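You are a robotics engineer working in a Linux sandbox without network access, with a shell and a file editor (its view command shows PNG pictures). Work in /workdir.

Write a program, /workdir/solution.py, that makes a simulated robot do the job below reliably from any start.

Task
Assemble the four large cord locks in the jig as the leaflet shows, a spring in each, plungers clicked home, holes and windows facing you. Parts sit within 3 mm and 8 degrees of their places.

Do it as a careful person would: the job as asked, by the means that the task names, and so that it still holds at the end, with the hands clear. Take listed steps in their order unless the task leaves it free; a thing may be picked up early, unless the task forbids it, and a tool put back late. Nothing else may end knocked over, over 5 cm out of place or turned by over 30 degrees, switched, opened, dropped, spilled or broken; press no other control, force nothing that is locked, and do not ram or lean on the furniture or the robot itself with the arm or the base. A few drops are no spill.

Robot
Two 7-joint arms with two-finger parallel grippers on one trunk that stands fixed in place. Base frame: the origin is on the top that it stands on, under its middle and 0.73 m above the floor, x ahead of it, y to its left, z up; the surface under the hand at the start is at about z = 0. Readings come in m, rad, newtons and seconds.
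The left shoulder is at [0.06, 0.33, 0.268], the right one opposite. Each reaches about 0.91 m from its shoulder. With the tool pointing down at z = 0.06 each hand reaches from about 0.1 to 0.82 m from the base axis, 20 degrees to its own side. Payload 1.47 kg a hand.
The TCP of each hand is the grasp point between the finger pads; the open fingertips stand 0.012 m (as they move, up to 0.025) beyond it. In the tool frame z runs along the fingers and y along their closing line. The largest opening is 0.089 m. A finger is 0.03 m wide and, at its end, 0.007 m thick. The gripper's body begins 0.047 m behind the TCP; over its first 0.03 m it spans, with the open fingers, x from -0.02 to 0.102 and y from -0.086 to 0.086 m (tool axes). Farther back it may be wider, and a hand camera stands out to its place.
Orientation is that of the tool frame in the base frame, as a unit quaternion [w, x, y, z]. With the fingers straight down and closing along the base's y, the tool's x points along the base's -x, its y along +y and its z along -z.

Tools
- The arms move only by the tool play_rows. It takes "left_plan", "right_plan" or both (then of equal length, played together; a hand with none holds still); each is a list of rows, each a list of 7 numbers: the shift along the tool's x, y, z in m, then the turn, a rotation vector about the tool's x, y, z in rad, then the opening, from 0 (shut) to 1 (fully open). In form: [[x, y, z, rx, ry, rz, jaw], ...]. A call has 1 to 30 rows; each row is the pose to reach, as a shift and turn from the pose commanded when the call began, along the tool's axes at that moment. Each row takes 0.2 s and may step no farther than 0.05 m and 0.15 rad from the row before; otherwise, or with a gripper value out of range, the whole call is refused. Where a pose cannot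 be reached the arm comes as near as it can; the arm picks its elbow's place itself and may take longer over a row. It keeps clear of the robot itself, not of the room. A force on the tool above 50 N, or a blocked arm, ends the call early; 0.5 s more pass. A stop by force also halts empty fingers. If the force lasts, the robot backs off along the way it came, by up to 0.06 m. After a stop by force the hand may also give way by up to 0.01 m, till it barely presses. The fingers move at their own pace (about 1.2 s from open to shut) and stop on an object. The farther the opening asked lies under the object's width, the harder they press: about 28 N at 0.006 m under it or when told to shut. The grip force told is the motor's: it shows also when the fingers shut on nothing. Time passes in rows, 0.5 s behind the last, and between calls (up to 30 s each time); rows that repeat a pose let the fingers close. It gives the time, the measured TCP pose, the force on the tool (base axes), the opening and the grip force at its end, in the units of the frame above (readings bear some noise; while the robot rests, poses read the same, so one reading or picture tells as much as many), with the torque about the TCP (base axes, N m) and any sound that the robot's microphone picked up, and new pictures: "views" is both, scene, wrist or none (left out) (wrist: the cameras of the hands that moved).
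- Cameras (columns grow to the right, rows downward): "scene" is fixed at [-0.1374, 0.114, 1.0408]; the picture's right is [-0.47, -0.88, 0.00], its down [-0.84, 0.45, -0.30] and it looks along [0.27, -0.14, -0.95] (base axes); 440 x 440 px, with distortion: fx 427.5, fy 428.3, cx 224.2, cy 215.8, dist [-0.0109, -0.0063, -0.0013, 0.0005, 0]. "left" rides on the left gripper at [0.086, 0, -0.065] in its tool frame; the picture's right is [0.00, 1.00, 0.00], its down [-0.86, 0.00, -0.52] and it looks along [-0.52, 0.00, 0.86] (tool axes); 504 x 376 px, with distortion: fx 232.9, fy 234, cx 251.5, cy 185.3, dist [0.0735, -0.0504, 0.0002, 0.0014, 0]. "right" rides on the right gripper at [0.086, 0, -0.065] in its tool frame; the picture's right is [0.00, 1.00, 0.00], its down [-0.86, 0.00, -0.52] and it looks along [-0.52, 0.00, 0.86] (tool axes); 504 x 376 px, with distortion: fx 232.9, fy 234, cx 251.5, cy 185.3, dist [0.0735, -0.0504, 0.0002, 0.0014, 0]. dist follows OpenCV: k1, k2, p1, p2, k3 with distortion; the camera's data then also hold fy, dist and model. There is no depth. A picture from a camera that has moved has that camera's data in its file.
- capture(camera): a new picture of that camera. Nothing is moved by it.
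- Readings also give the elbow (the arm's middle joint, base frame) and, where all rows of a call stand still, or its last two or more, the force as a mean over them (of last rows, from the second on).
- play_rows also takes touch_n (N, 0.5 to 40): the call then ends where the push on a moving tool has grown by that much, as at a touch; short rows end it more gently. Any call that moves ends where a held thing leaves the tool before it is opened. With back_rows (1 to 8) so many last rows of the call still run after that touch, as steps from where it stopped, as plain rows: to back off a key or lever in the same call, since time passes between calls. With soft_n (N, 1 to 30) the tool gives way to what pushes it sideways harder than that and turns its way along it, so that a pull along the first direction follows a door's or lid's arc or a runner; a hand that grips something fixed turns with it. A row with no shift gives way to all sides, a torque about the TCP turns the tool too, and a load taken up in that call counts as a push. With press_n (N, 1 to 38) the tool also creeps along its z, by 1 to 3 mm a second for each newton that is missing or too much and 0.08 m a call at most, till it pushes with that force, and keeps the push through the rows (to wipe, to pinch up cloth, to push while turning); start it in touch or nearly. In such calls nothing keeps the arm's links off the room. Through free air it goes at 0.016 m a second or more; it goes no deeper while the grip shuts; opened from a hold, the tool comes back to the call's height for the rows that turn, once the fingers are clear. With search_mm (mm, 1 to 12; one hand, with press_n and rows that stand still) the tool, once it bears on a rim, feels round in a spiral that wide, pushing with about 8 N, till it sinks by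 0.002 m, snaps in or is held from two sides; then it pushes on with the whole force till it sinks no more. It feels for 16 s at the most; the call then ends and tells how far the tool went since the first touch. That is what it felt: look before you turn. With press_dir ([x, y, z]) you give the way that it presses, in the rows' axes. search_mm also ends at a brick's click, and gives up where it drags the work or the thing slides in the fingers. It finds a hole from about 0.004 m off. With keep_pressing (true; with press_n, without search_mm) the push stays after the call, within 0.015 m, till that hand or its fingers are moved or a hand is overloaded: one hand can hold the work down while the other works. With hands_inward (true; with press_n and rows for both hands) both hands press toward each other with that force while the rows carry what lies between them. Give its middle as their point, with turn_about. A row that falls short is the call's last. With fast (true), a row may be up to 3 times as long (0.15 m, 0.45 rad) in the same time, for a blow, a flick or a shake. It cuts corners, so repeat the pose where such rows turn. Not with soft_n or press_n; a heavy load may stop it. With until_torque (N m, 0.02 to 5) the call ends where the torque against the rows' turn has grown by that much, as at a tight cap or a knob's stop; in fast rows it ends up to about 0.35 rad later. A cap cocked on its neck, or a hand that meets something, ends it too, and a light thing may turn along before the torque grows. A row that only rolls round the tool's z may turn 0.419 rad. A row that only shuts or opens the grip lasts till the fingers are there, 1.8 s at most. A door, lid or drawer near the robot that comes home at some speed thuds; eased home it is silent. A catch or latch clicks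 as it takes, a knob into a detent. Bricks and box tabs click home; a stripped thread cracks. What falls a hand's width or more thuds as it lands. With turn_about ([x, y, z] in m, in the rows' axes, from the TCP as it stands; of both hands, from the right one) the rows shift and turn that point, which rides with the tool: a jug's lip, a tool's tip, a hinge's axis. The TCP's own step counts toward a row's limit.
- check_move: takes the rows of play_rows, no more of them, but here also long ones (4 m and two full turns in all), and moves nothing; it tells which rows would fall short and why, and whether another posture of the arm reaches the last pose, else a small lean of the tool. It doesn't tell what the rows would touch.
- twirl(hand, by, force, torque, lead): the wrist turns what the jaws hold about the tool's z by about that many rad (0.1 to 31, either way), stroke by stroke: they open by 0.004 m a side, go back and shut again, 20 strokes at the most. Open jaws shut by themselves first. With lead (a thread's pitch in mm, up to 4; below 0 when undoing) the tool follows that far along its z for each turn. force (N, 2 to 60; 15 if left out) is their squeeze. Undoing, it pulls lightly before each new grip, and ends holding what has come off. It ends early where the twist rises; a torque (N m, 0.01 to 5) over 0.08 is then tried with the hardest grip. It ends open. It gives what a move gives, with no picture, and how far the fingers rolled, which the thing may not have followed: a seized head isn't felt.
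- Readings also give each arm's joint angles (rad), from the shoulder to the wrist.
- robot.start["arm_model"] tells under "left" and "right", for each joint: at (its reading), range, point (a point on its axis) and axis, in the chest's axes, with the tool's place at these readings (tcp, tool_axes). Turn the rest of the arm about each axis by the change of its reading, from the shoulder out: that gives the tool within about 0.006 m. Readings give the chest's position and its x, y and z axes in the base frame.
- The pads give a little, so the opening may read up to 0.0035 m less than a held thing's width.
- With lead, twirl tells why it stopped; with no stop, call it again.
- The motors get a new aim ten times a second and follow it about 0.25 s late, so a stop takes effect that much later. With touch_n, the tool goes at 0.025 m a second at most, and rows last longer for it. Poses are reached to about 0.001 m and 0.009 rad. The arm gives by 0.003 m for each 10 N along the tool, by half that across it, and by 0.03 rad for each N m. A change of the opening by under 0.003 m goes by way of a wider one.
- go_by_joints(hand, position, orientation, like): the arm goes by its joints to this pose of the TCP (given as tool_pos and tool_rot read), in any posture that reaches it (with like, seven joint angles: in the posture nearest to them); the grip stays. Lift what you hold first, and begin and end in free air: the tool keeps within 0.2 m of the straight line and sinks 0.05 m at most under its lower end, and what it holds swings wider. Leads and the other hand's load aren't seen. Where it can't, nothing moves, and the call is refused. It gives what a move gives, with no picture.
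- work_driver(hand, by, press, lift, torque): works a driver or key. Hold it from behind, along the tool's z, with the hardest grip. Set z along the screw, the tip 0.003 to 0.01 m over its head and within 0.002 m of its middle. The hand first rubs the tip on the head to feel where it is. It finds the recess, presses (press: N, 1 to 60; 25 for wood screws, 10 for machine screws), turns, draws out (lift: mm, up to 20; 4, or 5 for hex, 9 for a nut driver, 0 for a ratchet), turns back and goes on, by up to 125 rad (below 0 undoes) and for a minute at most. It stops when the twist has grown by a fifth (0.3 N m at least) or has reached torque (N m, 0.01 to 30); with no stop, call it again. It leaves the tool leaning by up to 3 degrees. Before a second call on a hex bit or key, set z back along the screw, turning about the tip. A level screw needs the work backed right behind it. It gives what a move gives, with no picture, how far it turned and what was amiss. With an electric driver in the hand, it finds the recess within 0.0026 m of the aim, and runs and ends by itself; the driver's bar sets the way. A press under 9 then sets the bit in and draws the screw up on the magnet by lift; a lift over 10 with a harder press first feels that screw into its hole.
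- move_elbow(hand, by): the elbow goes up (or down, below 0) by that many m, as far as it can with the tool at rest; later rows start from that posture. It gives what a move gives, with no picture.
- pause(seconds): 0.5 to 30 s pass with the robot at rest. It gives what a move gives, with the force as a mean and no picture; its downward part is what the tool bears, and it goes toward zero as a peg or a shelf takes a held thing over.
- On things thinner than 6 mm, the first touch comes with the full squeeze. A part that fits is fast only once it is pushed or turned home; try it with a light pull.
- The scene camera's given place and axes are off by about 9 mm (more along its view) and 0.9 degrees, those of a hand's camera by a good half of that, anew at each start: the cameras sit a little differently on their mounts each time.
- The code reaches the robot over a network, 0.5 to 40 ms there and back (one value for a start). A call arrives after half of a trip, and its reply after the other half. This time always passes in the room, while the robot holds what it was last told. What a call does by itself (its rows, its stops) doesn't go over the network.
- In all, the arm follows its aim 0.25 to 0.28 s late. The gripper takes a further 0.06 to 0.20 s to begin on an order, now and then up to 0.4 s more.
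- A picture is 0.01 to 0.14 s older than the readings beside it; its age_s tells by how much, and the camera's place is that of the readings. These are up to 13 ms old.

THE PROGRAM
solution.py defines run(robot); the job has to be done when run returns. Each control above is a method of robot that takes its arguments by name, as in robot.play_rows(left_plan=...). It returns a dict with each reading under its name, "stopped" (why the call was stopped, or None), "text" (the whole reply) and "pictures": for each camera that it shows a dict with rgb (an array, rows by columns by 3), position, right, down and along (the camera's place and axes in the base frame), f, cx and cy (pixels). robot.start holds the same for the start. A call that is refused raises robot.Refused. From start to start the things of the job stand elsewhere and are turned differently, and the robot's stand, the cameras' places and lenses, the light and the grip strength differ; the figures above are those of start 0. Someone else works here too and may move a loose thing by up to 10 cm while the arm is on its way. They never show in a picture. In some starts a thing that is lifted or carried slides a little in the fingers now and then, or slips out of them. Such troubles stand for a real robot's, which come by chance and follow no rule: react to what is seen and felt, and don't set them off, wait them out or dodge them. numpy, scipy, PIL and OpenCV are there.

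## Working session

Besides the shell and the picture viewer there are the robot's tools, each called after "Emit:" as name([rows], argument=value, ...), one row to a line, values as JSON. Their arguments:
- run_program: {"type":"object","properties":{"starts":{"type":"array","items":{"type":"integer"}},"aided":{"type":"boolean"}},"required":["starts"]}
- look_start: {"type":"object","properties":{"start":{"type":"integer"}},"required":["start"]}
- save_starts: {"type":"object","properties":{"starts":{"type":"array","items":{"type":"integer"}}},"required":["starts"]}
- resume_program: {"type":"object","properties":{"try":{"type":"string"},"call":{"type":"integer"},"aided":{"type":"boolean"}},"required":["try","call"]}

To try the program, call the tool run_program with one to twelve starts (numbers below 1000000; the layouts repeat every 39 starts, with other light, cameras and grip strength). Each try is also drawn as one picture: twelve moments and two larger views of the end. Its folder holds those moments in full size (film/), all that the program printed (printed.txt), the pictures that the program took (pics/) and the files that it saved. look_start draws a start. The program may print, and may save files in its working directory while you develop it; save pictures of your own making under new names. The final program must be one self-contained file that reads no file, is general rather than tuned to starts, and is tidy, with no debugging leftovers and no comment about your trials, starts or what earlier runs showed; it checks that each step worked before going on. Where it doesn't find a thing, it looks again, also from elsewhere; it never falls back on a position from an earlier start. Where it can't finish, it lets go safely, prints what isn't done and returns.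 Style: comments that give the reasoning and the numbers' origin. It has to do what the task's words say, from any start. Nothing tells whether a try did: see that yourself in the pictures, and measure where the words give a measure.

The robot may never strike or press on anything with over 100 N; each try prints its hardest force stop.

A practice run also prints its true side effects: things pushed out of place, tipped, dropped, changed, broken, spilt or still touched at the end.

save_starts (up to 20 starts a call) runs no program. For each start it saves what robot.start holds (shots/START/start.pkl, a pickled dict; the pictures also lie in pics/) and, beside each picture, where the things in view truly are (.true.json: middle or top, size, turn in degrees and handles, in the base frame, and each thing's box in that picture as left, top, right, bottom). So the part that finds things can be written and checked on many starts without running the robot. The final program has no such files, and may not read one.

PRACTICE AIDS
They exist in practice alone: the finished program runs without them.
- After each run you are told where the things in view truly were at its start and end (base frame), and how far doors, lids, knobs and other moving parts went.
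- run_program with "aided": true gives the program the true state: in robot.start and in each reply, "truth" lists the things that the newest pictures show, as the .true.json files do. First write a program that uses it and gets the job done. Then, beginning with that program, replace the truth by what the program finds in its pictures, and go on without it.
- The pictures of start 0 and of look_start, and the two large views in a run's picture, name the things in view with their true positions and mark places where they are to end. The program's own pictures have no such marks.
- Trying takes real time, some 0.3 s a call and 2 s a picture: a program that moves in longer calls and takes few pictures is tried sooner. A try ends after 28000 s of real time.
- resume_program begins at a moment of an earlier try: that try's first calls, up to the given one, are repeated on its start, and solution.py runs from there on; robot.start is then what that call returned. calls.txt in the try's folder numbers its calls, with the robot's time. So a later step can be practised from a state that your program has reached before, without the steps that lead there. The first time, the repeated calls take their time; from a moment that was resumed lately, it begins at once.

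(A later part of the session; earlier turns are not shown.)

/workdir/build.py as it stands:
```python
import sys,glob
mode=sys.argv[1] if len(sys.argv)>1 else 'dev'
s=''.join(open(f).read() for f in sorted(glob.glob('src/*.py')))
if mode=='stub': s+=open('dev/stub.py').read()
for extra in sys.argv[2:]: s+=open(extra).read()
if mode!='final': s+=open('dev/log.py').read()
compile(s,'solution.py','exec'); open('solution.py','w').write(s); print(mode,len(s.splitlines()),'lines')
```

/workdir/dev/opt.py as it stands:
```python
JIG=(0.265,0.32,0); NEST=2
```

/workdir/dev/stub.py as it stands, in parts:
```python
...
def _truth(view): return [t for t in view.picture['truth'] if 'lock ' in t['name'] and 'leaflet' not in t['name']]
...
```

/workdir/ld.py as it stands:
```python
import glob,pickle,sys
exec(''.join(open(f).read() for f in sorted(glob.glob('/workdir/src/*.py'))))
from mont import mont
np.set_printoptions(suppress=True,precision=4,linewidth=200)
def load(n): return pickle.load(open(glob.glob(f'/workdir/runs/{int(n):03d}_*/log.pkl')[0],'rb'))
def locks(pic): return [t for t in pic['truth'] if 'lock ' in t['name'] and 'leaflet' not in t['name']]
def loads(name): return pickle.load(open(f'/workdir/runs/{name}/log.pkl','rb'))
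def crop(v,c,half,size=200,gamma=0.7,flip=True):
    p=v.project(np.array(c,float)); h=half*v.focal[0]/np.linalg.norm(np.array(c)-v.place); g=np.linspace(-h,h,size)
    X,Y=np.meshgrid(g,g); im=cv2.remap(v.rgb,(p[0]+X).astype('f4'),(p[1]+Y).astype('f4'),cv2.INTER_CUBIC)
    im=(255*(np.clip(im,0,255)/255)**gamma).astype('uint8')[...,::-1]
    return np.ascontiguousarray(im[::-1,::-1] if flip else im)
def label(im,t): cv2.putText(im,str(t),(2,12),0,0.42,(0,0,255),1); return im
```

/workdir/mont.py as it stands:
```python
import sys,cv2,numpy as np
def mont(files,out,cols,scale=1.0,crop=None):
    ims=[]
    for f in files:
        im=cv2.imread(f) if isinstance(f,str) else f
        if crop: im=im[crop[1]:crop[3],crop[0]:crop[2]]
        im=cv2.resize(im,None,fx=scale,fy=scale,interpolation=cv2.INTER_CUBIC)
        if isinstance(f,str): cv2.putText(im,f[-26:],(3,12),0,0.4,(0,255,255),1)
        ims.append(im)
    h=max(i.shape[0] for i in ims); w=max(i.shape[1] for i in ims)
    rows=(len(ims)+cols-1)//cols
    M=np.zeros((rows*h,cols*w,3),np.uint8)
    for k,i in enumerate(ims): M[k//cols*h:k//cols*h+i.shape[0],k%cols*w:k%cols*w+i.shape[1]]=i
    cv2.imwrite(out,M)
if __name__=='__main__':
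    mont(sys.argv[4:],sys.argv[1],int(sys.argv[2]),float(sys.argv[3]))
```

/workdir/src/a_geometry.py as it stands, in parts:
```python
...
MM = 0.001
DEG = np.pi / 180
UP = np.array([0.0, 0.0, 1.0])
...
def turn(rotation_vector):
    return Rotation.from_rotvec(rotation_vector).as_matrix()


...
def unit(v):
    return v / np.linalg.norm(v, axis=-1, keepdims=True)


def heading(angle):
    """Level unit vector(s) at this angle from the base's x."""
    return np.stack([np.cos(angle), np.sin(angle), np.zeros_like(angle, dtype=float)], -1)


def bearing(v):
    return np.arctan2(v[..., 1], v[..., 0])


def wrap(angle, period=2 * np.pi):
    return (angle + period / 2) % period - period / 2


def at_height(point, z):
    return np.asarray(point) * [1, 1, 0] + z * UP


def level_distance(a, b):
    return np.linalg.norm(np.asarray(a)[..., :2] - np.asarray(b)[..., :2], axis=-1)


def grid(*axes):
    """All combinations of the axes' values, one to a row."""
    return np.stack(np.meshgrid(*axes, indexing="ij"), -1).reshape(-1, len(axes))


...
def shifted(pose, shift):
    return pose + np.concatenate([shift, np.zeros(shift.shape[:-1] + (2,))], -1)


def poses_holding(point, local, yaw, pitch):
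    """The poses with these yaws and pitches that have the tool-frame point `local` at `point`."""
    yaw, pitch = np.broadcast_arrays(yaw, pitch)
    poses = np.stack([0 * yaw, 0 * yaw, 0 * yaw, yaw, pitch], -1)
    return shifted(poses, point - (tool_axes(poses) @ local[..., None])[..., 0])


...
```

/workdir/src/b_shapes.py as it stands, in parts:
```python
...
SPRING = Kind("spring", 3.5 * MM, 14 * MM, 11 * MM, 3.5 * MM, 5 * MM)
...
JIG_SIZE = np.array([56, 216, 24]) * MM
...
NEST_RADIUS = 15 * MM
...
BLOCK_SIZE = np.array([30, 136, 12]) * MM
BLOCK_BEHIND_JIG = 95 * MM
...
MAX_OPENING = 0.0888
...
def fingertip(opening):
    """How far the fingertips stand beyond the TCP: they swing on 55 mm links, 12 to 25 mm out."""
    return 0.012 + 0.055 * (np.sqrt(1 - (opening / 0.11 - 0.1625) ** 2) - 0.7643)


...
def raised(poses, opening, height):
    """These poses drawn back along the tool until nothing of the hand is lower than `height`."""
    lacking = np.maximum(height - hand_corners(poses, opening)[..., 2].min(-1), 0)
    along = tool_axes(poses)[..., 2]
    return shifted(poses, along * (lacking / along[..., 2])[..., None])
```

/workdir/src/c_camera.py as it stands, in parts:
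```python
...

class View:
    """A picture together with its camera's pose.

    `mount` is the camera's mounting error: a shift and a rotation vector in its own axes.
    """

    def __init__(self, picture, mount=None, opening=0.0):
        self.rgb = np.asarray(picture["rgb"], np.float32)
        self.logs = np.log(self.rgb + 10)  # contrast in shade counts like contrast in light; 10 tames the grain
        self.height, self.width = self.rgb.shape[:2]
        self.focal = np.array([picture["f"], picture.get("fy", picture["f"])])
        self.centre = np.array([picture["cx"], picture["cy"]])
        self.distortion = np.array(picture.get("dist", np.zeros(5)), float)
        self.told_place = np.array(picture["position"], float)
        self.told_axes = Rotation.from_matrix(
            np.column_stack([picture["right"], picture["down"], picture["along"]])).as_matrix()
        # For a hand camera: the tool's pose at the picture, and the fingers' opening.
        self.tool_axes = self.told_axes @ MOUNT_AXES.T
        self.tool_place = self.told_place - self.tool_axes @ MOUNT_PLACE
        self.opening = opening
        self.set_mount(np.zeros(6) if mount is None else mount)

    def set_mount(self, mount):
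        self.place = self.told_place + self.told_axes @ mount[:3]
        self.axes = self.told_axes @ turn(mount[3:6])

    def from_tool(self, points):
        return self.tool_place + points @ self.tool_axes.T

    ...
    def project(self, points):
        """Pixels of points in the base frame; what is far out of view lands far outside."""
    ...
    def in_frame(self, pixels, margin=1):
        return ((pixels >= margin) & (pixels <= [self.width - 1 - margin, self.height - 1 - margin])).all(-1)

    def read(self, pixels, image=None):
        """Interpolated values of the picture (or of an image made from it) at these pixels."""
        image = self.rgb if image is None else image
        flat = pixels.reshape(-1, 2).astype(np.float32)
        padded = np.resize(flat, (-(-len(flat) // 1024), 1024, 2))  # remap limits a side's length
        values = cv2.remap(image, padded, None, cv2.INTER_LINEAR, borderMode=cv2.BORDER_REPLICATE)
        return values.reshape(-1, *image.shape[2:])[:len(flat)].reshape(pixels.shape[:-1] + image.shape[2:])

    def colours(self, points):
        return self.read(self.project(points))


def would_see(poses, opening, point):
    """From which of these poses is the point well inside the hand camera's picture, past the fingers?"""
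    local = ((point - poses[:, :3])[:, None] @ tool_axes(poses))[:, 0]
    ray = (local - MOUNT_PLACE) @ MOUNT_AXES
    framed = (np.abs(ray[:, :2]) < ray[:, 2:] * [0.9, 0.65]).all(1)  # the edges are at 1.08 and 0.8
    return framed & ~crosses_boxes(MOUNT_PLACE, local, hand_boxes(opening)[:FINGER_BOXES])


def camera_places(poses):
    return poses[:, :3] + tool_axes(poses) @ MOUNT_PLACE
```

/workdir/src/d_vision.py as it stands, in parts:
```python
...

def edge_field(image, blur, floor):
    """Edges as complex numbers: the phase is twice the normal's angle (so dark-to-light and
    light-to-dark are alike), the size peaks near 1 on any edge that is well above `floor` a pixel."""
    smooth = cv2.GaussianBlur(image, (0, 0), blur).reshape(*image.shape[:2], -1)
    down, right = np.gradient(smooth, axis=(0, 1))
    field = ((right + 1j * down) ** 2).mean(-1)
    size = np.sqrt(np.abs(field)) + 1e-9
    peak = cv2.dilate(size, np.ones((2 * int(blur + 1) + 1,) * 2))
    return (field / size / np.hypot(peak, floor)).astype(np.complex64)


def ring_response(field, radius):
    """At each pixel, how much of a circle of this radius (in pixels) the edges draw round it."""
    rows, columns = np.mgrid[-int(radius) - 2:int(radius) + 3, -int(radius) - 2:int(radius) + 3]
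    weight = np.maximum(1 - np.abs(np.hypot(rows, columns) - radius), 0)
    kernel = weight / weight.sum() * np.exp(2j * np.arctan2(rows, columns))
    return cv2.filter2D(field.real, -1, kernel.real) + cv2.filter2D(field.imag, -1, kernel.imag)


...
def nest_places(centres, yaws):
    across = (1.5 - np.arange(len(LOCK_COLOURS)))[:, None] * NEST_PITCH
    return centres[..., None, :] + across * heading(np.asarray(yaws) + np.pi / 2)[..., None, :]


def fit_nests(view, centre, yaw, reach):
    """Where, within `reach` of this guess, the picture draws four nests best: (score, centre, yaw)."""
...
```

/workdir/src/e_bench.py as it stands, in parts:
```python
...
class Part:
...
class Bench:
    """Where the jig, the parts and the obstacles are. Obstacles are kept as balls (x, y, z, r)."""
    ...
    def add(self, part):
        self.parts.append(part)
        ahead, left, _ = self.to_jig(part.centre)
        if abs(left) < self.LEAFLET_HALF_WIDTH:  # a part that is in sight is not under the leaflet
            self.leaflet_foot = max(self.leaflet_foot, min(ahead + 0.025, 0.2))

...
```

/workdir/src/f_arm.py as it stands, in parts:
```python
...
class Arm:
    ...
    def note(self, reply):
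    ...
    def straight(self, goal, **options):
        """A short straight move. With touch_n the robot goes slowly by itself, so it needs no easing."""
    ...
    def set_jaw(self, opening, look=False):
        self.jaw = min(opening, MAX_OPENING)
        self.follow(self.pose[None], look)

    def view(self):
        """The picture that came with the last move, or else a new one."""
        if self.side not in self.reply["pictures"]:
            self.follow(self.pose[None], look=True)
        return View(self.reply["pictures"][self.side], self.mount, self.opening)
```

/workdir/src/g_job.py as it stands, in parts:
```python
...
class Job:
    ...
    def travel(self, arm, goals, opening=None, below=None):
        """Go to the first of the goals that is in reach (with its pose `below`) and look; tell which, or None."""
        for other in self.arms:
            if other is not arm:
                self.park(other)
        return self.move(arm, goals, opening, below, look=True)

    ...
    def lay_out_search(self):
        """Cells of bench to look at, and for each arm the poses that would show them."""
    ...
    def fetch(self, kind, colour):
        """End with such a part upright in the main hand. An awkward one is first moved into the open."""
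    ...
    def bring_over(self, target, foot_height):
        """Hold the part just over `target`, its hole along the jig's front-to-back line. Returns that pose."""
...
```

```bash
cd /workdir && cat > dev/x_rock.py <<'E'

def show(job, nest, tag):
    arm = job.main; v = arm.view()
    T = [(t['name'][-6:], t['centre'], t['tilt']) for t in _truth(v) if level_distance(t['centre'], nest.centre) < 0.02]
    print('>>>', tag, T); return max([t[2] for t in T if t[0] == 'spring'], default=99)
def recover(job, nest, robot):
    arm = job.main
    g = poses_holding(nest.centre + 0.030 * UP, np.array([0, 0, fingertip(0.028) - 0.005]), np.array([np.pi]), 0.0)
    job.travel(arm, raised(g, 0.036, 0.05), 0.036)
    arm.straight(g[0]); arm.set_jaw(0.023, look=True); ok = show(job, nest, 'gripped') < 8
    arm.straight(shifted(g[0], 0.04 * UP), look=True); ok = show(job, nest, 'lifted') < 8
    j = arm.jaw / MAX_OPENING
    def rows(R, **k):
        rep = robot.play_rows(left_plan=[[*r, j] for r in R], views='wrist', **k); arm.note(rep)
    for mode, A in PLAN:
        if ok: break
        if mode == 'swirl':
            t = np.linspace(0, 1, 29); a = A * np.minimum(1, np.minimum(t, 1 - t) * 7); ph = t * 2.4 * np.pi
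            rows(np.c_[0 * t, 0 * t, 0 * t, a * np.cos(ph), a * np.sin(ph), 0 * t].tolist(), fast=True)
        else:
            rows([[s * A, 0, 0, 0, 0, 0] for s in (1, -1, 1, -1, 0, 0)] + [[0, s * A, 0, 0, 0, 0] for s in (1, -1, 1, -1, 0, 0)], fast=True)
        ok = show(job, nest, f'{mode} {A}') < 8
    arm.straight(shifted(g[0], 0.01 * UP)); arm.straight(g[0], touch_n=3.5); arm.set_jaw(0.036); arm.straight(shifted(g[0], 0.04 * UP))
def run(robot):
    job = Job(robot); job.bench = bench = Bench(np.array(JIG), 0.0); job.main = arm = job.arms[0]; arm.mount = np.zeros(6); job.lay_out_search()
    for p in ([0.216, 0.038, 0.007], [0.307, 0.184, 0.007], [0.34, 0.393, 0.007]): bench.add(Part(SPRING, None, np.array(p)))
    for nest in bench.nests:
        if nest.number == 1: arm.jaw = 0.005; p = shifted(arm.pose, 0.004 * UP)
        else: job.fetch(SPRING, None); p = job.bring_over(nest.centre, 0.046)
        p[:3] += OFF
        arm.straight(p); arm.held = None; arm.set_jaw(0.015); arm.straight(shifted(p, 0.005 * UP), look=True)
        if 8 < show(job, nest, 'dropped') < 70: recover(job, nest, robot)
E
echo "JIG=(0.265,0.07,0); OFF=(0.001,0.001,0); PLAN=[('swirl',0.3),('shake',0.012),('swirl',0.6),('shake',0.03),('shake',0.06)]" > dev/opt.py; python build.py stub dev/opt.py dev/x_rock.py
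```

```text
stub 1118 lines
```

Emit:
resume_program(try="011_start55", call=72, aided=true)

```text
start 55: the program ran to its end; ended at 233 s after 37 calls; force stops 0; side effects: none; picture: runs/016_start55/film.png
truly, at the start (base frame, m): large lock shell middle [0.131, 0.083, 0.011], turned 60.0 degrees; lock spring middle [0.34, 0.393, 0.007], turned -5.0 degrees; large lock shell middle [0.245, 0.247, 0.011], turned -19.0 degrees; lock spring middle [0.216, 0.038, 0.007], turned 82.0 degrees; large lock shell middle [0.338, 0.296, 0.011], turned -45.0 degrees; lock spring middle [0.307, 0.184, 0.007], turned 45.0 degrees; large lock shell middle [0.21, 0.081, 0.011], turned -27.0 degrees; lock spring middle [0.313, 0.061, 0.007], turned 1.0 degrees; large lock plunger middle [0.382, -0.046, 0.01], turned 109.0 degrees; large lock plunger middle [0.301, 0.118, 0.01], turned 78.0 degrees; large lock plunger middle [0.068, -0.118, 0.01], turned 3.0 degrees; large lock plunger middle [0.231, -0.102, 0.01], turned -17.0 degrees; stock carton middle [0.585, 0.353, 0.147], turned -85.0 degrees; cord lock leaflet middle [0.554, 0.07, 0.133], turned -90.0 degrees; stock carton middle [0.585, 0.347, 0.105], turned -89.0 degrees; stock carton middle [0.585, 0.353, 0.063], turned -93.0 degrees
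truly, at the end (base frame, m): large lock shell middle [0.265, 0.144, 0.026], turned 90.0 degrees; lock spring middle [0.263, -0.007, 0.024], turned -44.0 degrees; large lock shell middle [0.266, 0.093, 0.027], turned -90.0 degrees; large lock shell middle [0.265, 0.043, 0.026], turned -89.0 degrees; lock spring middle [0.265, 0.043, 0.024], turned 29.0 degrees; large lock shell middle [0.263, -0.006, 0.027], turned -90.0 degrees; large lock plunger middle [0.382, -0.046, 0.01], turned 109.0 degrees; large lock plunger middle [0.301, 0.118, 0.01], turned 78.0 degrees; large lock plunger middle [0.068, -0.118, 0.01], turned 3.0 degrees; large lock plunger middle [0.231, -0.102, 0.01], turned -17.0 degrees; spring block middle [0.36, 0.07, 0.006], turned -90.0 degrees; cord lock leaflet middle [0.554, 0.07, 0.133], turned -90.0 degrees; green buckle body middle [0.213, -0.317, 0.006], turned -95.0 degrees; yellow buckle body middle [0.294, -0.32, 0.006], turned -104.0 degrees; black buckle body middle [0.294, -0.392, 0.007], turned -82.0 degrees; buckle leaflet middle [0.554, -0.63, 0.133], turned -90.0 degrees
3.5] fetch/pick/travel/move t194 l 22 [306.7 182.9  55.9] [-150.2    0.4] o 0.0152 F [-0.1, 0.0, 0.6] 
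     #6 spring [0.307, 0.184, 0.007] y45 t0 
19 [37+1.2] fetch/pick/close_on/straight t196 l 5 [306.6 183.1  32.2] [-150.1    0.4] o 0.0152 F [0.1, 0.1, -0.2] 
20 [38+1.5] fetch/pick/close_on/set_jaw t197 l 1 [306.5 183.1  32.1] [-150.1   -0.2] o 0.0065 F [0.2, -0.4, -0.8] 
22 [40+6.6] bring_over/travel/move t202 l 23 [265.3  44.2  78.3] [-179.8    0.1] o 0.0065 F [-0.1, 0.3, 0.5] 
     #7 shell [0.265, 0.043, 0.026] y-89 t0 tool[-1.   2.4 52.4]; spring [0.265, 0.044, 0.053] y15 t0 tool[-1.   1.4 25.5] held[-0.3  0.  25.3]
23 [47+1.8] straight t204 l 6 [266.3  45.3  78.4] [-179.8    0.1] o 0.0065 F [-0.3, 0.4, 0.0] 
24 [49+1.3] set_jaw t204 l 1 [266.3  45.3  78.3] [-179.8    0.1] o 0.015 F [-0.7, 0.1, -0.4] 
25 [50+3.1] straight t206 l 6 [266.4  44.7  82.9] [-179.8    0.1] o 0.015 F [-0.1, 0.3, 0.3] 
     #8 shell [0.265, 0.043, 0.026] y-89 t0; spring [0.265, 0.043, 0.024] y29 t0 
>>> dropped [(' shell', [0.265, 0.043, 0.026], 0), ('spring', [0.265, 0.043, 0.024], 0)]
27 [53+5.5] fetch/inspect/travel/move t212 l 27 [320.8 372.8  59.7] [-135.   38.] o 0.0372 F [0.2, -0.7, -0.8] 
     #9 spring [0.34, 0.393, 0.007] y-5 t0 
     spot steel spring [0.34  0.393 0.007]
29 [59+4.3] fetch/pick/travel/move t217 l 21 [339.3 392.   55.9] [-140.     0.1] o 0.0152 F [0.6, 0.2, 0.0] 
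     #10 spring [0.34, 0.393, 0.007] y-5 t0 
30 [64+1.1] fetch/pick/close_on/straight t219 l 5 [339.4 391.7  32.4] [-140.     0.1] o 0.0152 F [-0.5, 0.3, 0.7] 
31 [65+1.0] fetch/pick/close_on/set_jaw t220 l 1 [339.4 391.8  32.4] [-140.     0.1] o 0.0066 F [-0.6, 0.3, -0.2] 
33 [66+5.2] bring_over/travel/move t224 l 19 [361.5 149.4  88.1] [-164.3   -0.2] o 0.0066 F [0.4, -0.7, 0.0] 
34 [71+4.8] bring_over/travel/move t228 l 18 [265.   -6.3  79.3] [-179.7   -0.1] o 0.0066 F [-0.7, -0.1, 0.0] 
     #11 spring [0.266, -0.006, 0.054] y-45 t0 tool[ 0.4  0.9 25.3]; shell [0.263, -0.006, 0.027] y-90 t2 tool[-2.6  0.9 52.3] held[ 0.3 -0.  25.7]
35 [76+1.6] straight t230 l 6 [265.6  -4.6  78.3] [-179.7    0. ] o 0.0066 F [-1.0, 0.8, 0.3] 
36 [78+1.4] set_jaw t231 l 1 [265.7  -4.5  78.3] [-179.7    0. ] o 0.0153 F [0.3, -0.4, 0.6] 
37 [79+2.0] straight t233 l 6 [265.7  -4.4  82.9] [-179.7   -0.1] o 0.0153 F [-0.3, -0.3, 0.7] 
     #12 spring [0.263, -0.007, 0.024] y-44 t2; shell [0.263, -0.006, 0.027] y-90 t2 
>>> dropped [('spring', [0.263, -0.007, 0.024], 2), (' shell', [0.263, -0.006, 0.027], 2)]
```

```bash
cd /workdir && grep ">>>" $(ls -d runs/* | tail -1)/printed.txt
```

```text
>>> dropped [(' shell', [0.265, 0.144, 0.026], 0), ('spring', [0.264, 0.144, 0.024], 0)]
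>>> dropped [(' shell', [0.266, 0.093, 0.027], 2), ('spring', [0.266, 0.093, 0.024], 2)]
>>> dropped [(' shell', [0.265, 0.043, 0.026], 0), ('spring', [0.265, 0.043, 0.024], 0)]
>>> dropped [('spring', [0.263, -0.007, 0.024], 2), (' shell', [0.263, -0.006, 0.027], 2)]
```

```bash
cd /workdir && cat >> ld.py <<'E'
RUNS=['010_start47','010_start61','011_start41','011_start43','011_start54','011_start55','011_start60','011_start62']
def true_part(e,kind,c,tol=0.015):
    T=[t for t in locks(e['pic']) if kind in t['name'] and level_distance(t['centre'],c)<tol]
    return T[0] if T else None
E
cat > s2.py <<'E'
from ld import *
kind,tag,step=sys.argv[1],sys.argv[2],int(sys.argv[3])
I=[]
for r in RUNS:
    for i,e in enumerate(loads(r)):
        if tag in e['tag'] and e['part'] and e['part'][0]==kind:
            v=View(e['pic']); c=e['part'][2] if not e['held'] or 'pick' in tag else v.from_tool(e['held'][0]); t=true_part(e,kind,c)
            if t is None: continue
            el=np.degrees(np.arctan2(v.place[2]-c[2],level_distance(v.place,c))); rel=wrap((t['yaw']+90)*DEG-bearing(v.place-c),np.pi)/DEG
            I.append(label(crop(v,t['centre'],float(sys.argv[4]),220,0.6),f"{r[-2:]} #{i} el{el:.0f} d{np.linalg.norm(v.place-c)*1000:.0f} y{rel:.0f}"))
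print(len(I)); mont(I[::step][:32],'v/a.png',8)
E
python s2.py plunger inspect 1 0.018
```

```text
38
```

View /workdir/v/a.png

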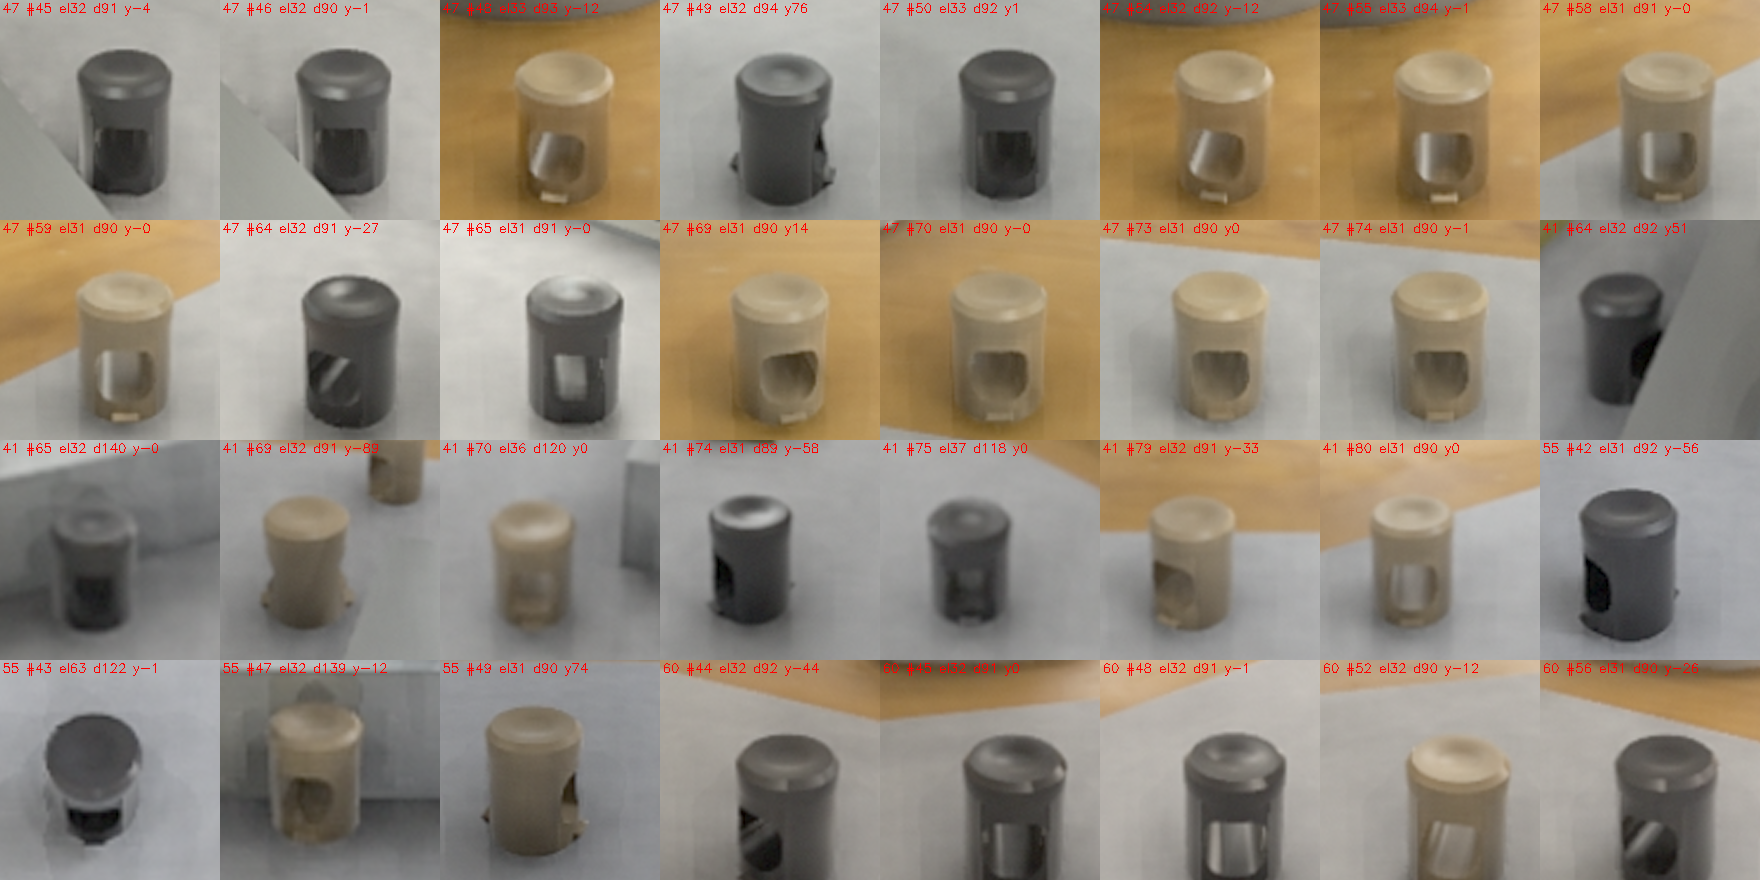

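```bash
cd /workdir && python - <<'E'
s=open('src/d_vision.py').read()
a=s.index('def edge_field'); b=s.index('def ring_response')
ef=s[a:b]
s=s[:a]+s[b:]
s=s.replace('cv2.filter2D(field.real, -1, kernel.real) + cv2.filter2D(field.imag, -1, kernel.imag)','cv2.filter2D(field[..., 0], -1, kernel.real) + cv2.filter2D(field[..., 1], -1, kernel.imag)')
open('src/d_vision.py','w').write(s)
c=open('src/c_camera.py').read()
c=c.replace('''class View:''','''def edge_field(image, blur, floor):
    """Edges as vectors. The angle is twice the normal's, so that dark-to-light and light-to-dark are
    alike; the length peaks near 1 on any edge whose slope a pixel is well above `floor`."""
    smooth = cv2.GaussianBlur(image, (0, 0), blur).reshape(*image.shape[:2], -1)
    down, right = np.gradient(smooth, axis=(0, 1))
    field = np.stack([(right ** 2 - down ** 2).mean(-1), (2 * right * down).mean(-1)], -1)
    slope = np.sqrt(np.hypot(field[..., 0], field[..., 1])) + 1e-9
    crest = cv2.dilate(slope, np.ones((2 * int(blur + 1) + 1,) * 2))
    return field / (slope * np.hypot(crest, floor))[..., None]


class View:''')
c=c.replace("        self.opening = opening\n","        self.opening = opening\n        self.fields = {}\n")
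c=c.replace('''        return self.read(self.project(points))
''','''        return self.read(self.project(points))

    def trace(self, outline):
        """Pixels and unit normals of an outline, given as pairs of close points (..., 2, 3)."""
        pixels = self.project(outline)
        along = pixels[..., 1, :] - pixels[..., 0, :] + 1e-9
        return pixels.mean(-2), unit(along[..., ::-1] * [1, -1])

    def support(self, pixels, normals, blur):
        """How well the picture's edges agree with these: 1 on such an edge, -1 across one, else 0."""
        if blur not in self.fields:  # at double size, or interpolation would favour whole pixels
            large = cv2.resize(self.logs, None, fx=2, fy=2, interpolation=cv2.INTER_CUBIC)
            self.fields[blur] = edge_field(large, 2 * blur, 0.008 / blur)
        field, (x, y) = self.read(2 * pixels + 0.5, self.fields[blur]), np.moveaxis(normals, -1, 0)
        return (field[..., 0] * (x * x - y * y) + field[..., 1] * 2 * x * y) * self.in_frame(pixels, 2)
''')
open('src/c_camera.py','w').write(c)
E
cat > src/d_outline.py <<'E'


# ---------------------------------------------------------------- fitting outlines

def line(start, end, count):
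    """An outline is a list of short strokes, each a pair of points."""
    points = np.linspace(start, end, count + 1)
    return np.stack([points[:-1], points[1:]], 1)


def polygon(corners, count):
    return np.concatenate([line(a, b, count) for a, b in zip(corners, np.roll(corners, -1, axis=0))])


def circle(centre, radius, count):
    return polygon(centre + radius / np.cos(np.pi / count) * heading(np.arange(count) * 2 * np.pi / count), 1)


def fit_outlines(trace, start, spread, reaches):
    """Adjust parameters till outlines lie on the pictures' edges (robust Gauss-Newton).

    trace(parameters) gives a list of (view, pixels, normals); `spread` is how far each parameter
    may be expected to be from `start`; each round seeks the edges within one of the `reaches` (px).
    """
    x, spread = np.array(start, float), np.array(spread, float)
    for reach in reaches:
        traces, steps = trace(x), np.arange(-reach, reach + 0.1, 0.25)
        profiles = np.concatenate([view.support(pixels[:, None] + steps[:, None] * normals[:, None], normals[:, None], 0.7)
                                   for view, pixels, normals in traces])
        best = np.argmax(profiles * np.exp(-0.5 * (steps / reach) ** 2), axis=1)
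        crest = np.maximum(profiles - 0.6 * profiles[np.arange(len(best)), best, None], 0)
        crest *= np.abs(steps - steps[best, None]) < 1.3
        gaps = crest @ steps / (crest.sum(1) + 1e-9)
        strength = np.maximum(profiles[np.arange(len(best)), best], 0) ** 2
        pixels, normals = (np.concatenate([one[i] for one in traces]) for i in (1, 2))
        slopes = np.column_stack([((np.concatenate([one[1] for one in trace(x + 0.01 * change)]) - pixels) * normals).sum(1) / 0.01
                                  for change in np.diag(spread)])
        step = np.zeros(len(x))
        for _ in range(4):
            weights = strength / (1 + ((gaps - slopes @ step) / (0.35 * reach)) ** 2)
            step = np.linalg.solve(slopes.T * weights @ slopes + np.eye(len(x)),
                                   slopes.T * weights @ gaps - (x - start) / spread)
        x = x + step * spread
    return x
E
cat > src/d_zcal.py <<'E'


# ---------------------------------------------------------------- calibrating a hand camera

# Edges of a finger that stand out against the bench, measured in calibrated pictures: from, to (in mm:
# x as the tool's, y out from the pad's face, z from the fingertip), strokes, widest opening at which it shows.
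FINGER_EDGES = [((15.9, 2.7, -2.7), (15.9, 6.4, -2.7), 4, 1), ((15.9, 7.2, -4.2), (15.9, 7.2, -12.7), 8, 1),
                ((8.4, 13.9, -15.4), (8.4, 13.9, -27), 10, 0.05), ((8.4, 9.7, -13.9), (8.4, 13.2, -13.9), 3, 0.03),
                ((-14.5, -0.4, -35), (-14.5, -0.4, -5), 14, 1), ((-11, -0.4, -1.85), (11, -0.4, -1.85), 10, 1)]


def finger_outline(opening):
    one = np.concatenate([line(a, b, count) for a, b, count, widest in FINGER_EDGES if opening < widest]) * MM
    one += [0, opening / 2, fingertip(opening)]
    return np.concatenate([one, one * [1, -1, 1]])


def jig_outline():
    """The top edges of the jig, its nests and the block, in the jig's frame."""
    corners = np.array([[0.5, 0.5, 1], [-0.5, 0.5, 1], [-0.5, -0.5, 1], [0.5, -0.5, 1]])
    nests = [circle(at_height(place, JIG_SIZE[2]), NEST_RADIUS, 24) for place in nest_places(np.zeros(3), 0.0)]
    return np.concatenate([polygon(corners * JIG_SIZE, 24), *nests,
                           polygon(corners * BLOCK_SIZE, 16) + [BLOCK_BEHIND_JIG, 0, 0]])


MOUNT_SPREAD = np.array([4 * MM, 4 * MM, 6 * MM, 0.4 * DEG, 0.4 * DEG, 0.4 * DEG])  # from the description


def finger_traces(views, mount):
    for view in views:
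        view.set_mount(mount)
    return [(view, *view.trace(view.from_tool(finger_outline(view.opening)))) for view in views]


def calibrate(views):
    """The camera's mounting error, from where the fingers show. It is exact near the fingers."""
    shifts = grid(np.arange(-12, 12.1, 1), np.arange(-12, 12.1, 1), np.arange(-20, 20.1, 2)) * MM
    scores = 0
    for view in views:
        view.set_mount(np.zeros(6))
        outline = view.from_tool(finger_outline(view.opening))[::2]
        scores += view.support(*view.trace(outline - (shifts @ view.axes.T)[:, None, None]), 1.4).mean(1)
    mount = fit_outlines(lambda x: finger_traces(views, x), np.r_[shifts[np.argmax(scores)], 0, 0, 0],
                         MOUNT_SPREAD * [1, 1, 1, 0.01, 0.01, 0.01], (3, 2, 1.5))
    finger_traces(views, mount)
    return mount


def fit_jig(views, mount, centre, yaw):
    """The camera's mounting error and the jig's centre and yaw, together, from views all round it."""
    _, centre, yaw = max((fit_nests(view, centre, yaw, 0.035) for view in views), key=lambda fit: fit[0])
    outline = jig_outline()

    def trace(x):
        placed = outline @ turn(x[8] * UP).T + [x[6], x[7], 0]
        return finger_traces(views, x[:6])[:FINGERS] + [(view, *view.trace(placed)) for view in views]

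    x = fit_outlines(trace, np.r_[mount, centre[:2], yaw], np.r_[MOUNT_SPREAD, 0.01, 0.01, 3 * DEG], (6, 5, 4, 3, 2, 2, 1.5))
    trace(x)
    return x[:6], np.r_[x[6:8], 0], x[8]
FINGERS = 9
E
cat > s3.py <<'E'
from ld import *
import time
def overlay(v,outs,box=None,scale=2,gamma=0.7):
    x0,y0,x1,y1=box or (0,0,v.width,v.height)
    im=cv2.resize((255*(v.rgb[y0:y1,x0:x1,::-1]/255)**gamma).astype('uint8'),None,fx=scale,fy=scale,interpolation=cv2.INTER_CUBIC)
    for o in outs:
        for p in (v.trace(o)[0]-[x0,y0]+.5)*scale-.5: cv2.circle(im,tuple(np.round(p).astype(int).tolist()),1,(0,0,255),-1)
    return im
if __name__=='__main__':
  I=[];C={}
  for r in RUNS:
    L=loads(r); E=[e for e in L if e['tag'].startswith('locate_jig')]
    V=[View(e['pic'],None,e['opening']) for e in E]; t=time.time()
    m=calibrate(V); t1=time.time()-t
    for F in(9,0):
        fit_jig.__globals__['FINGERS']=F
        m2,c,a=fit_jig(V,m,*E[0]['jig'])
        print(r,len(V),(m*1000).round(1)[:3],(m2*1000).round(1),(c*1000).round(1),round(a/DEG,2),round(t1,1),round(time.time()-t,1))
    C[r]=m2,c,a
    if r in(RUNS[2],RUNS[6]):
        I+=[overlay(v,[jig_outline()@turn(a*UP).T+c,v.from_tool(finger_outline(v.opening))],scale=1.8) for v in V[1:4:2]]
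  mont(I,'v/a.png',2); pickle.dump(C,open('cal.pkl','wb'))
E
python s3.py
```

```text
010_start47 4 [2.9 1.3 5.6] [2.8 1.8 5.3 4.1 1.1 2.6] [264.7  68.9   0. ] 0.11 2.7 3.1
010_start47 4 [2.9 1.3 5.6] [2.8 1.8 5.3 4.  1.4 1.1] [264.7  68.9   0. ] 0.2 2.7 3.5
010_start61 4 [0.1 1.6 2.1] [-0.6  1.   1.8 -6.2  6.4 -2.4] [ 428.8 -448.7    0. ] 225.0 2.6 3.1
010_start61 4 [0.1 1.6 2.1] [-0.3  1.3  1.8 -5.   3.9  2.2] [ 428.8 -448.7    0. ] 224.69 2.6 3.6
011_start41 4 [-3.6  2.4 -6.3] [-3.8  2.1 -6.4 -3.3  3.  -2. ] [315.8 119.8   0. ] 0.15 2.9 3.3
011_start41 4 [-3.6  2.4 -6.3] [-3.9  2.6 -6.5 -1.3  2.5  1.7] [315.8 119.7   0. ] -0.05 2.9 3.7
011_start43 4 [-5.9  0.2 -0.1] [-4.8 -0.2 -0.3 -4.4 -7.5 -0.6] [314.3 420.4   0. ] 0.29 2.6 3.1
011_start43 4 [-5.9  0.2 -0.1] [-4.9  0.1 -0.3 -3.1 -6.2 -4. ] [314.2 420.4   0. ] 0.5 2.6 3.5
011_start54 4 [ 3.1  2.2 -7.9] [ 2.7  2.7 -8.   2.6  2.2 -4.1] [264.6 368.9   0. ] 0.06 2.5 2.9
011_start54 4 [ 3.1  2.2 -7.9] [ 2.8  2.7 -8.   2.3  0.9  0.6] [264.4 369.    0. ] -0.22 2.5 3.3
011_start55 4 [-3.2  0.5  5.1] [-3.8  0.2  5.3 -3.4  4.7 -0.8] [265.4  70.9   0. ] 0.02 2.7 3.2
011_start55 4 [-3.2  0.5  5.1] [-3.6  0.3  5.4 -3.3  3.2  1.6] [265.3  70.9   0. ] -0.15 2.7 3.7
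011_start60 4 [3.2 3.7 8.4] [  2.8   2.7   9.  -11.3   3.9   4.9] [266.3 320.    0. ] -0.2 2.9 3.3
011_start60 4 [3.2 3.7 8.4] [  2.7   2.8   9.2 -10.8   4.7   2.5] [266.3 320.1   0. ] -0.06 2.9 3.6
011_start62 4 [-2.8 -0.   2.9] [-3.2  0.1  2.9  0.7  3.5 -3.4] [314.7 369.2   0. ] -0.08 2.5 2.9
011_start62 4 [-2.8 -0.   2.9] [-2.8 -0.1  2.9 -0.4  0.8  0.5] [314.7 369.2   0. ] -0.35 2.5 3.3
```

View /workdir/v/a.png

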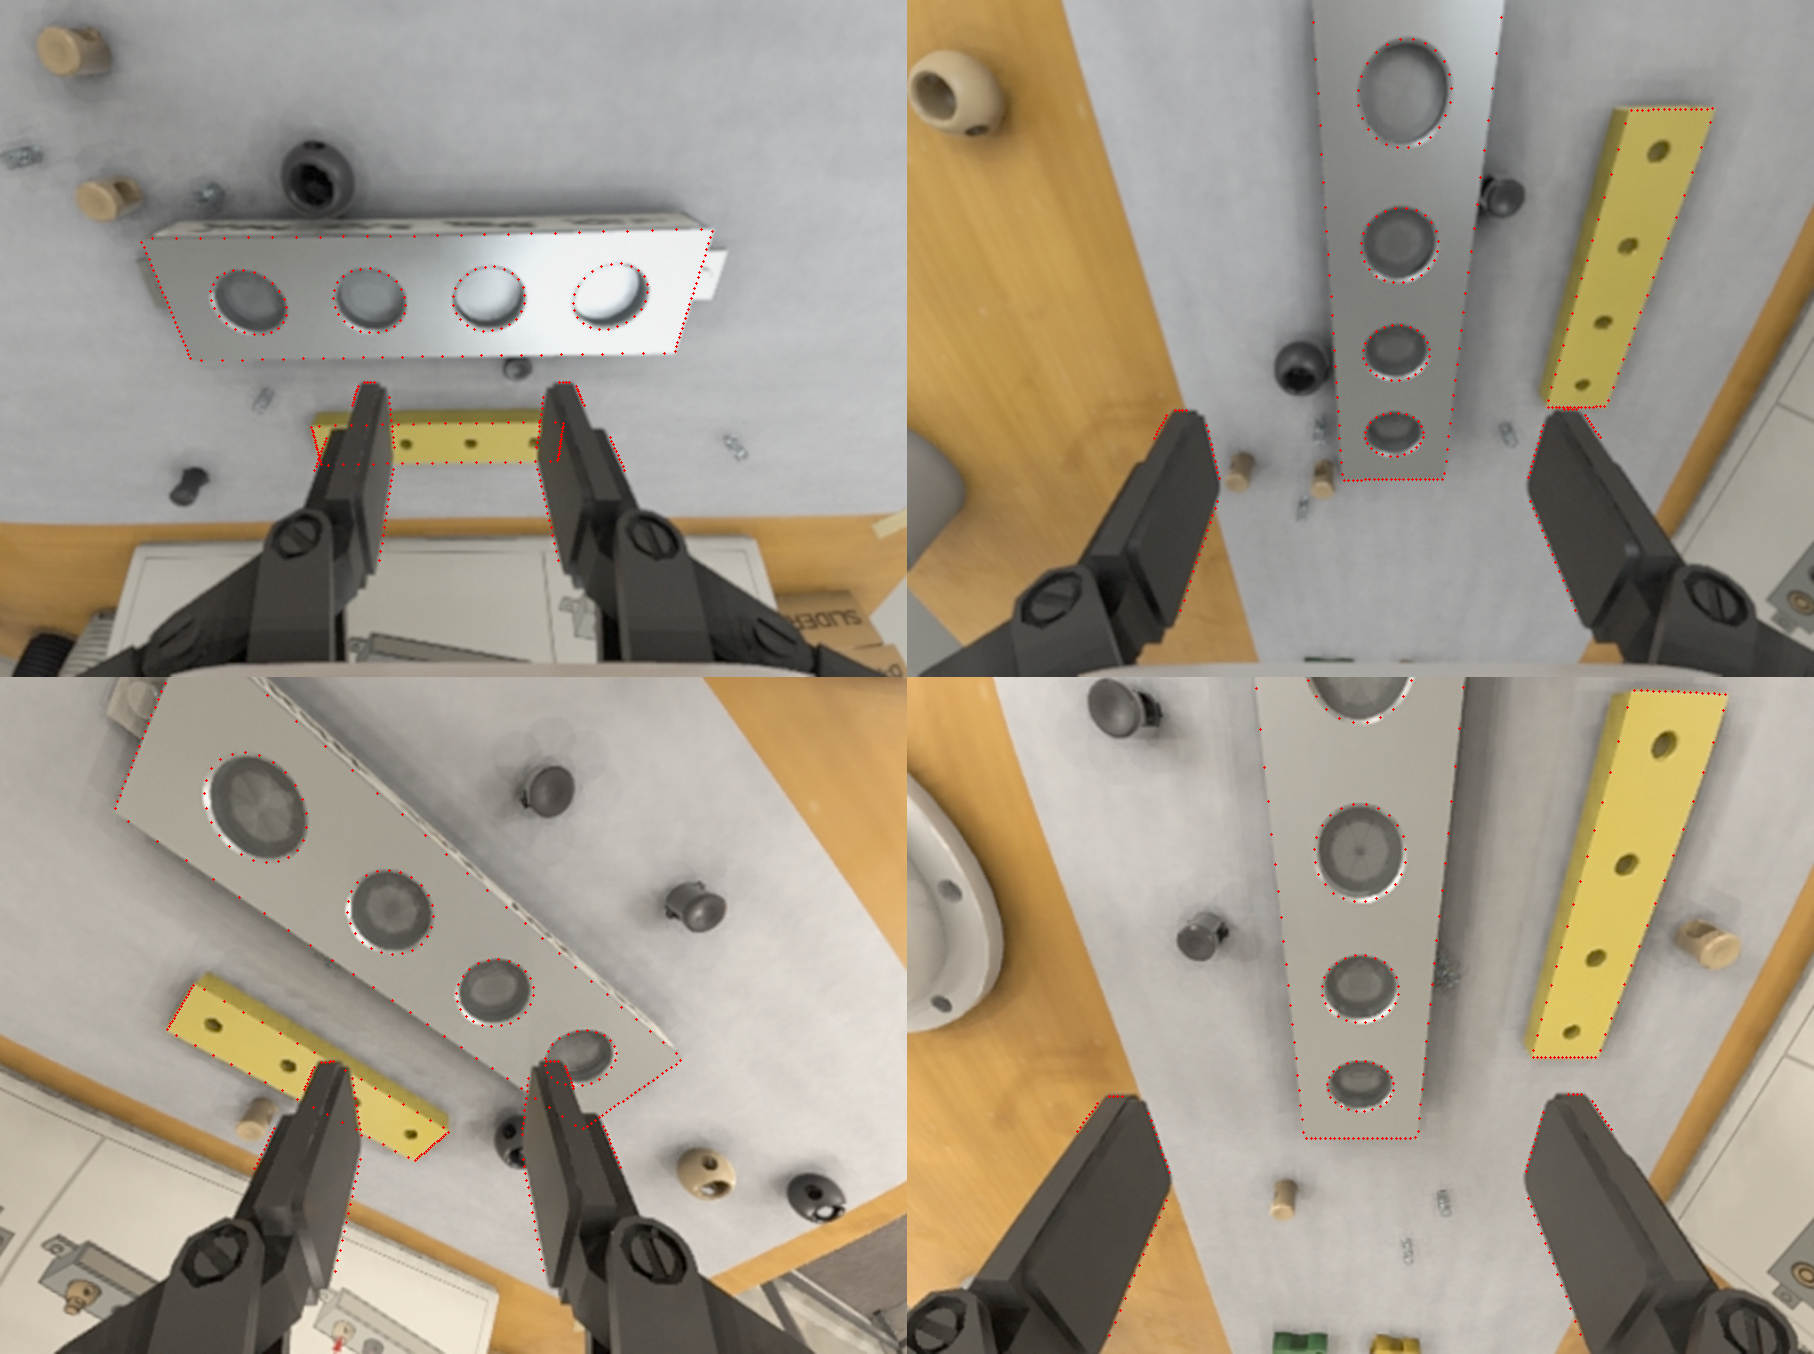

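```bash
cd /workdir && sed -i 's/for F in(9,0)/for F in(9,)/' s3.py && python s3.py >/dev/null && cat >> ld.py <<'E'
import os
CAL=pickle.load(open('/workdir/cal.pkl','rb')) if os.path.exists('/workdir/cal.pkl') else {}
def entries(runs=None):
    for r in runs or RUNS:
        L=loads(r); main=L[0]['cam']
        for i,e in enumerate(L):
            if e['cam']==main:
                if r in CAL: e['mount'],e['jig']=CAL[r][0],CAL[r][1:]
                else: last=[x for x in L if x['cam']==main][-1]; e['mount'],e['jig']=last['mount'],last['jig']
                yield r,i,e
def vw(e): return View(e['pic'],e['mount'],e['opening'])
E
cat > s2.py <<'E'
from ld import *
kind,tag,step=sys.argv[1],sys.argv[2],int(sys.argv[3])
I=[]
for r,i,e in entries():
        if any(x in e['tag'] for x in tag.split(',')) and e['part'] and e['part'][0]==kind:
            v=vw(e); c=e['part'][2] if not e['held'] or 'pick' in e['tag'] else v.from_tool(e['held'][0]); t=true_part(e,kind,c)
            if t is None: continue
            el=np.degrees(np.arctan2(v.place[2]-c[2],level_distance(v.place,c))); rel=wrap((t['yaw']+90)*DEG-bearing(v.place-c),np.pi)/DEG
            I.append(label(crop(v,t['centre'],float(sys.argv[4]),180,0.7),f"{r[-2:]} #{i} el{el:.0f} d{np.linalg.norm(v.place-c)*1000:.0f} y{rel:.0f}"))
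print(len(I)); mont(I[::step][:50],'v/a.png',10)
E
python s2.py spring inspect,pick 1 0.016
```

```text
50
```

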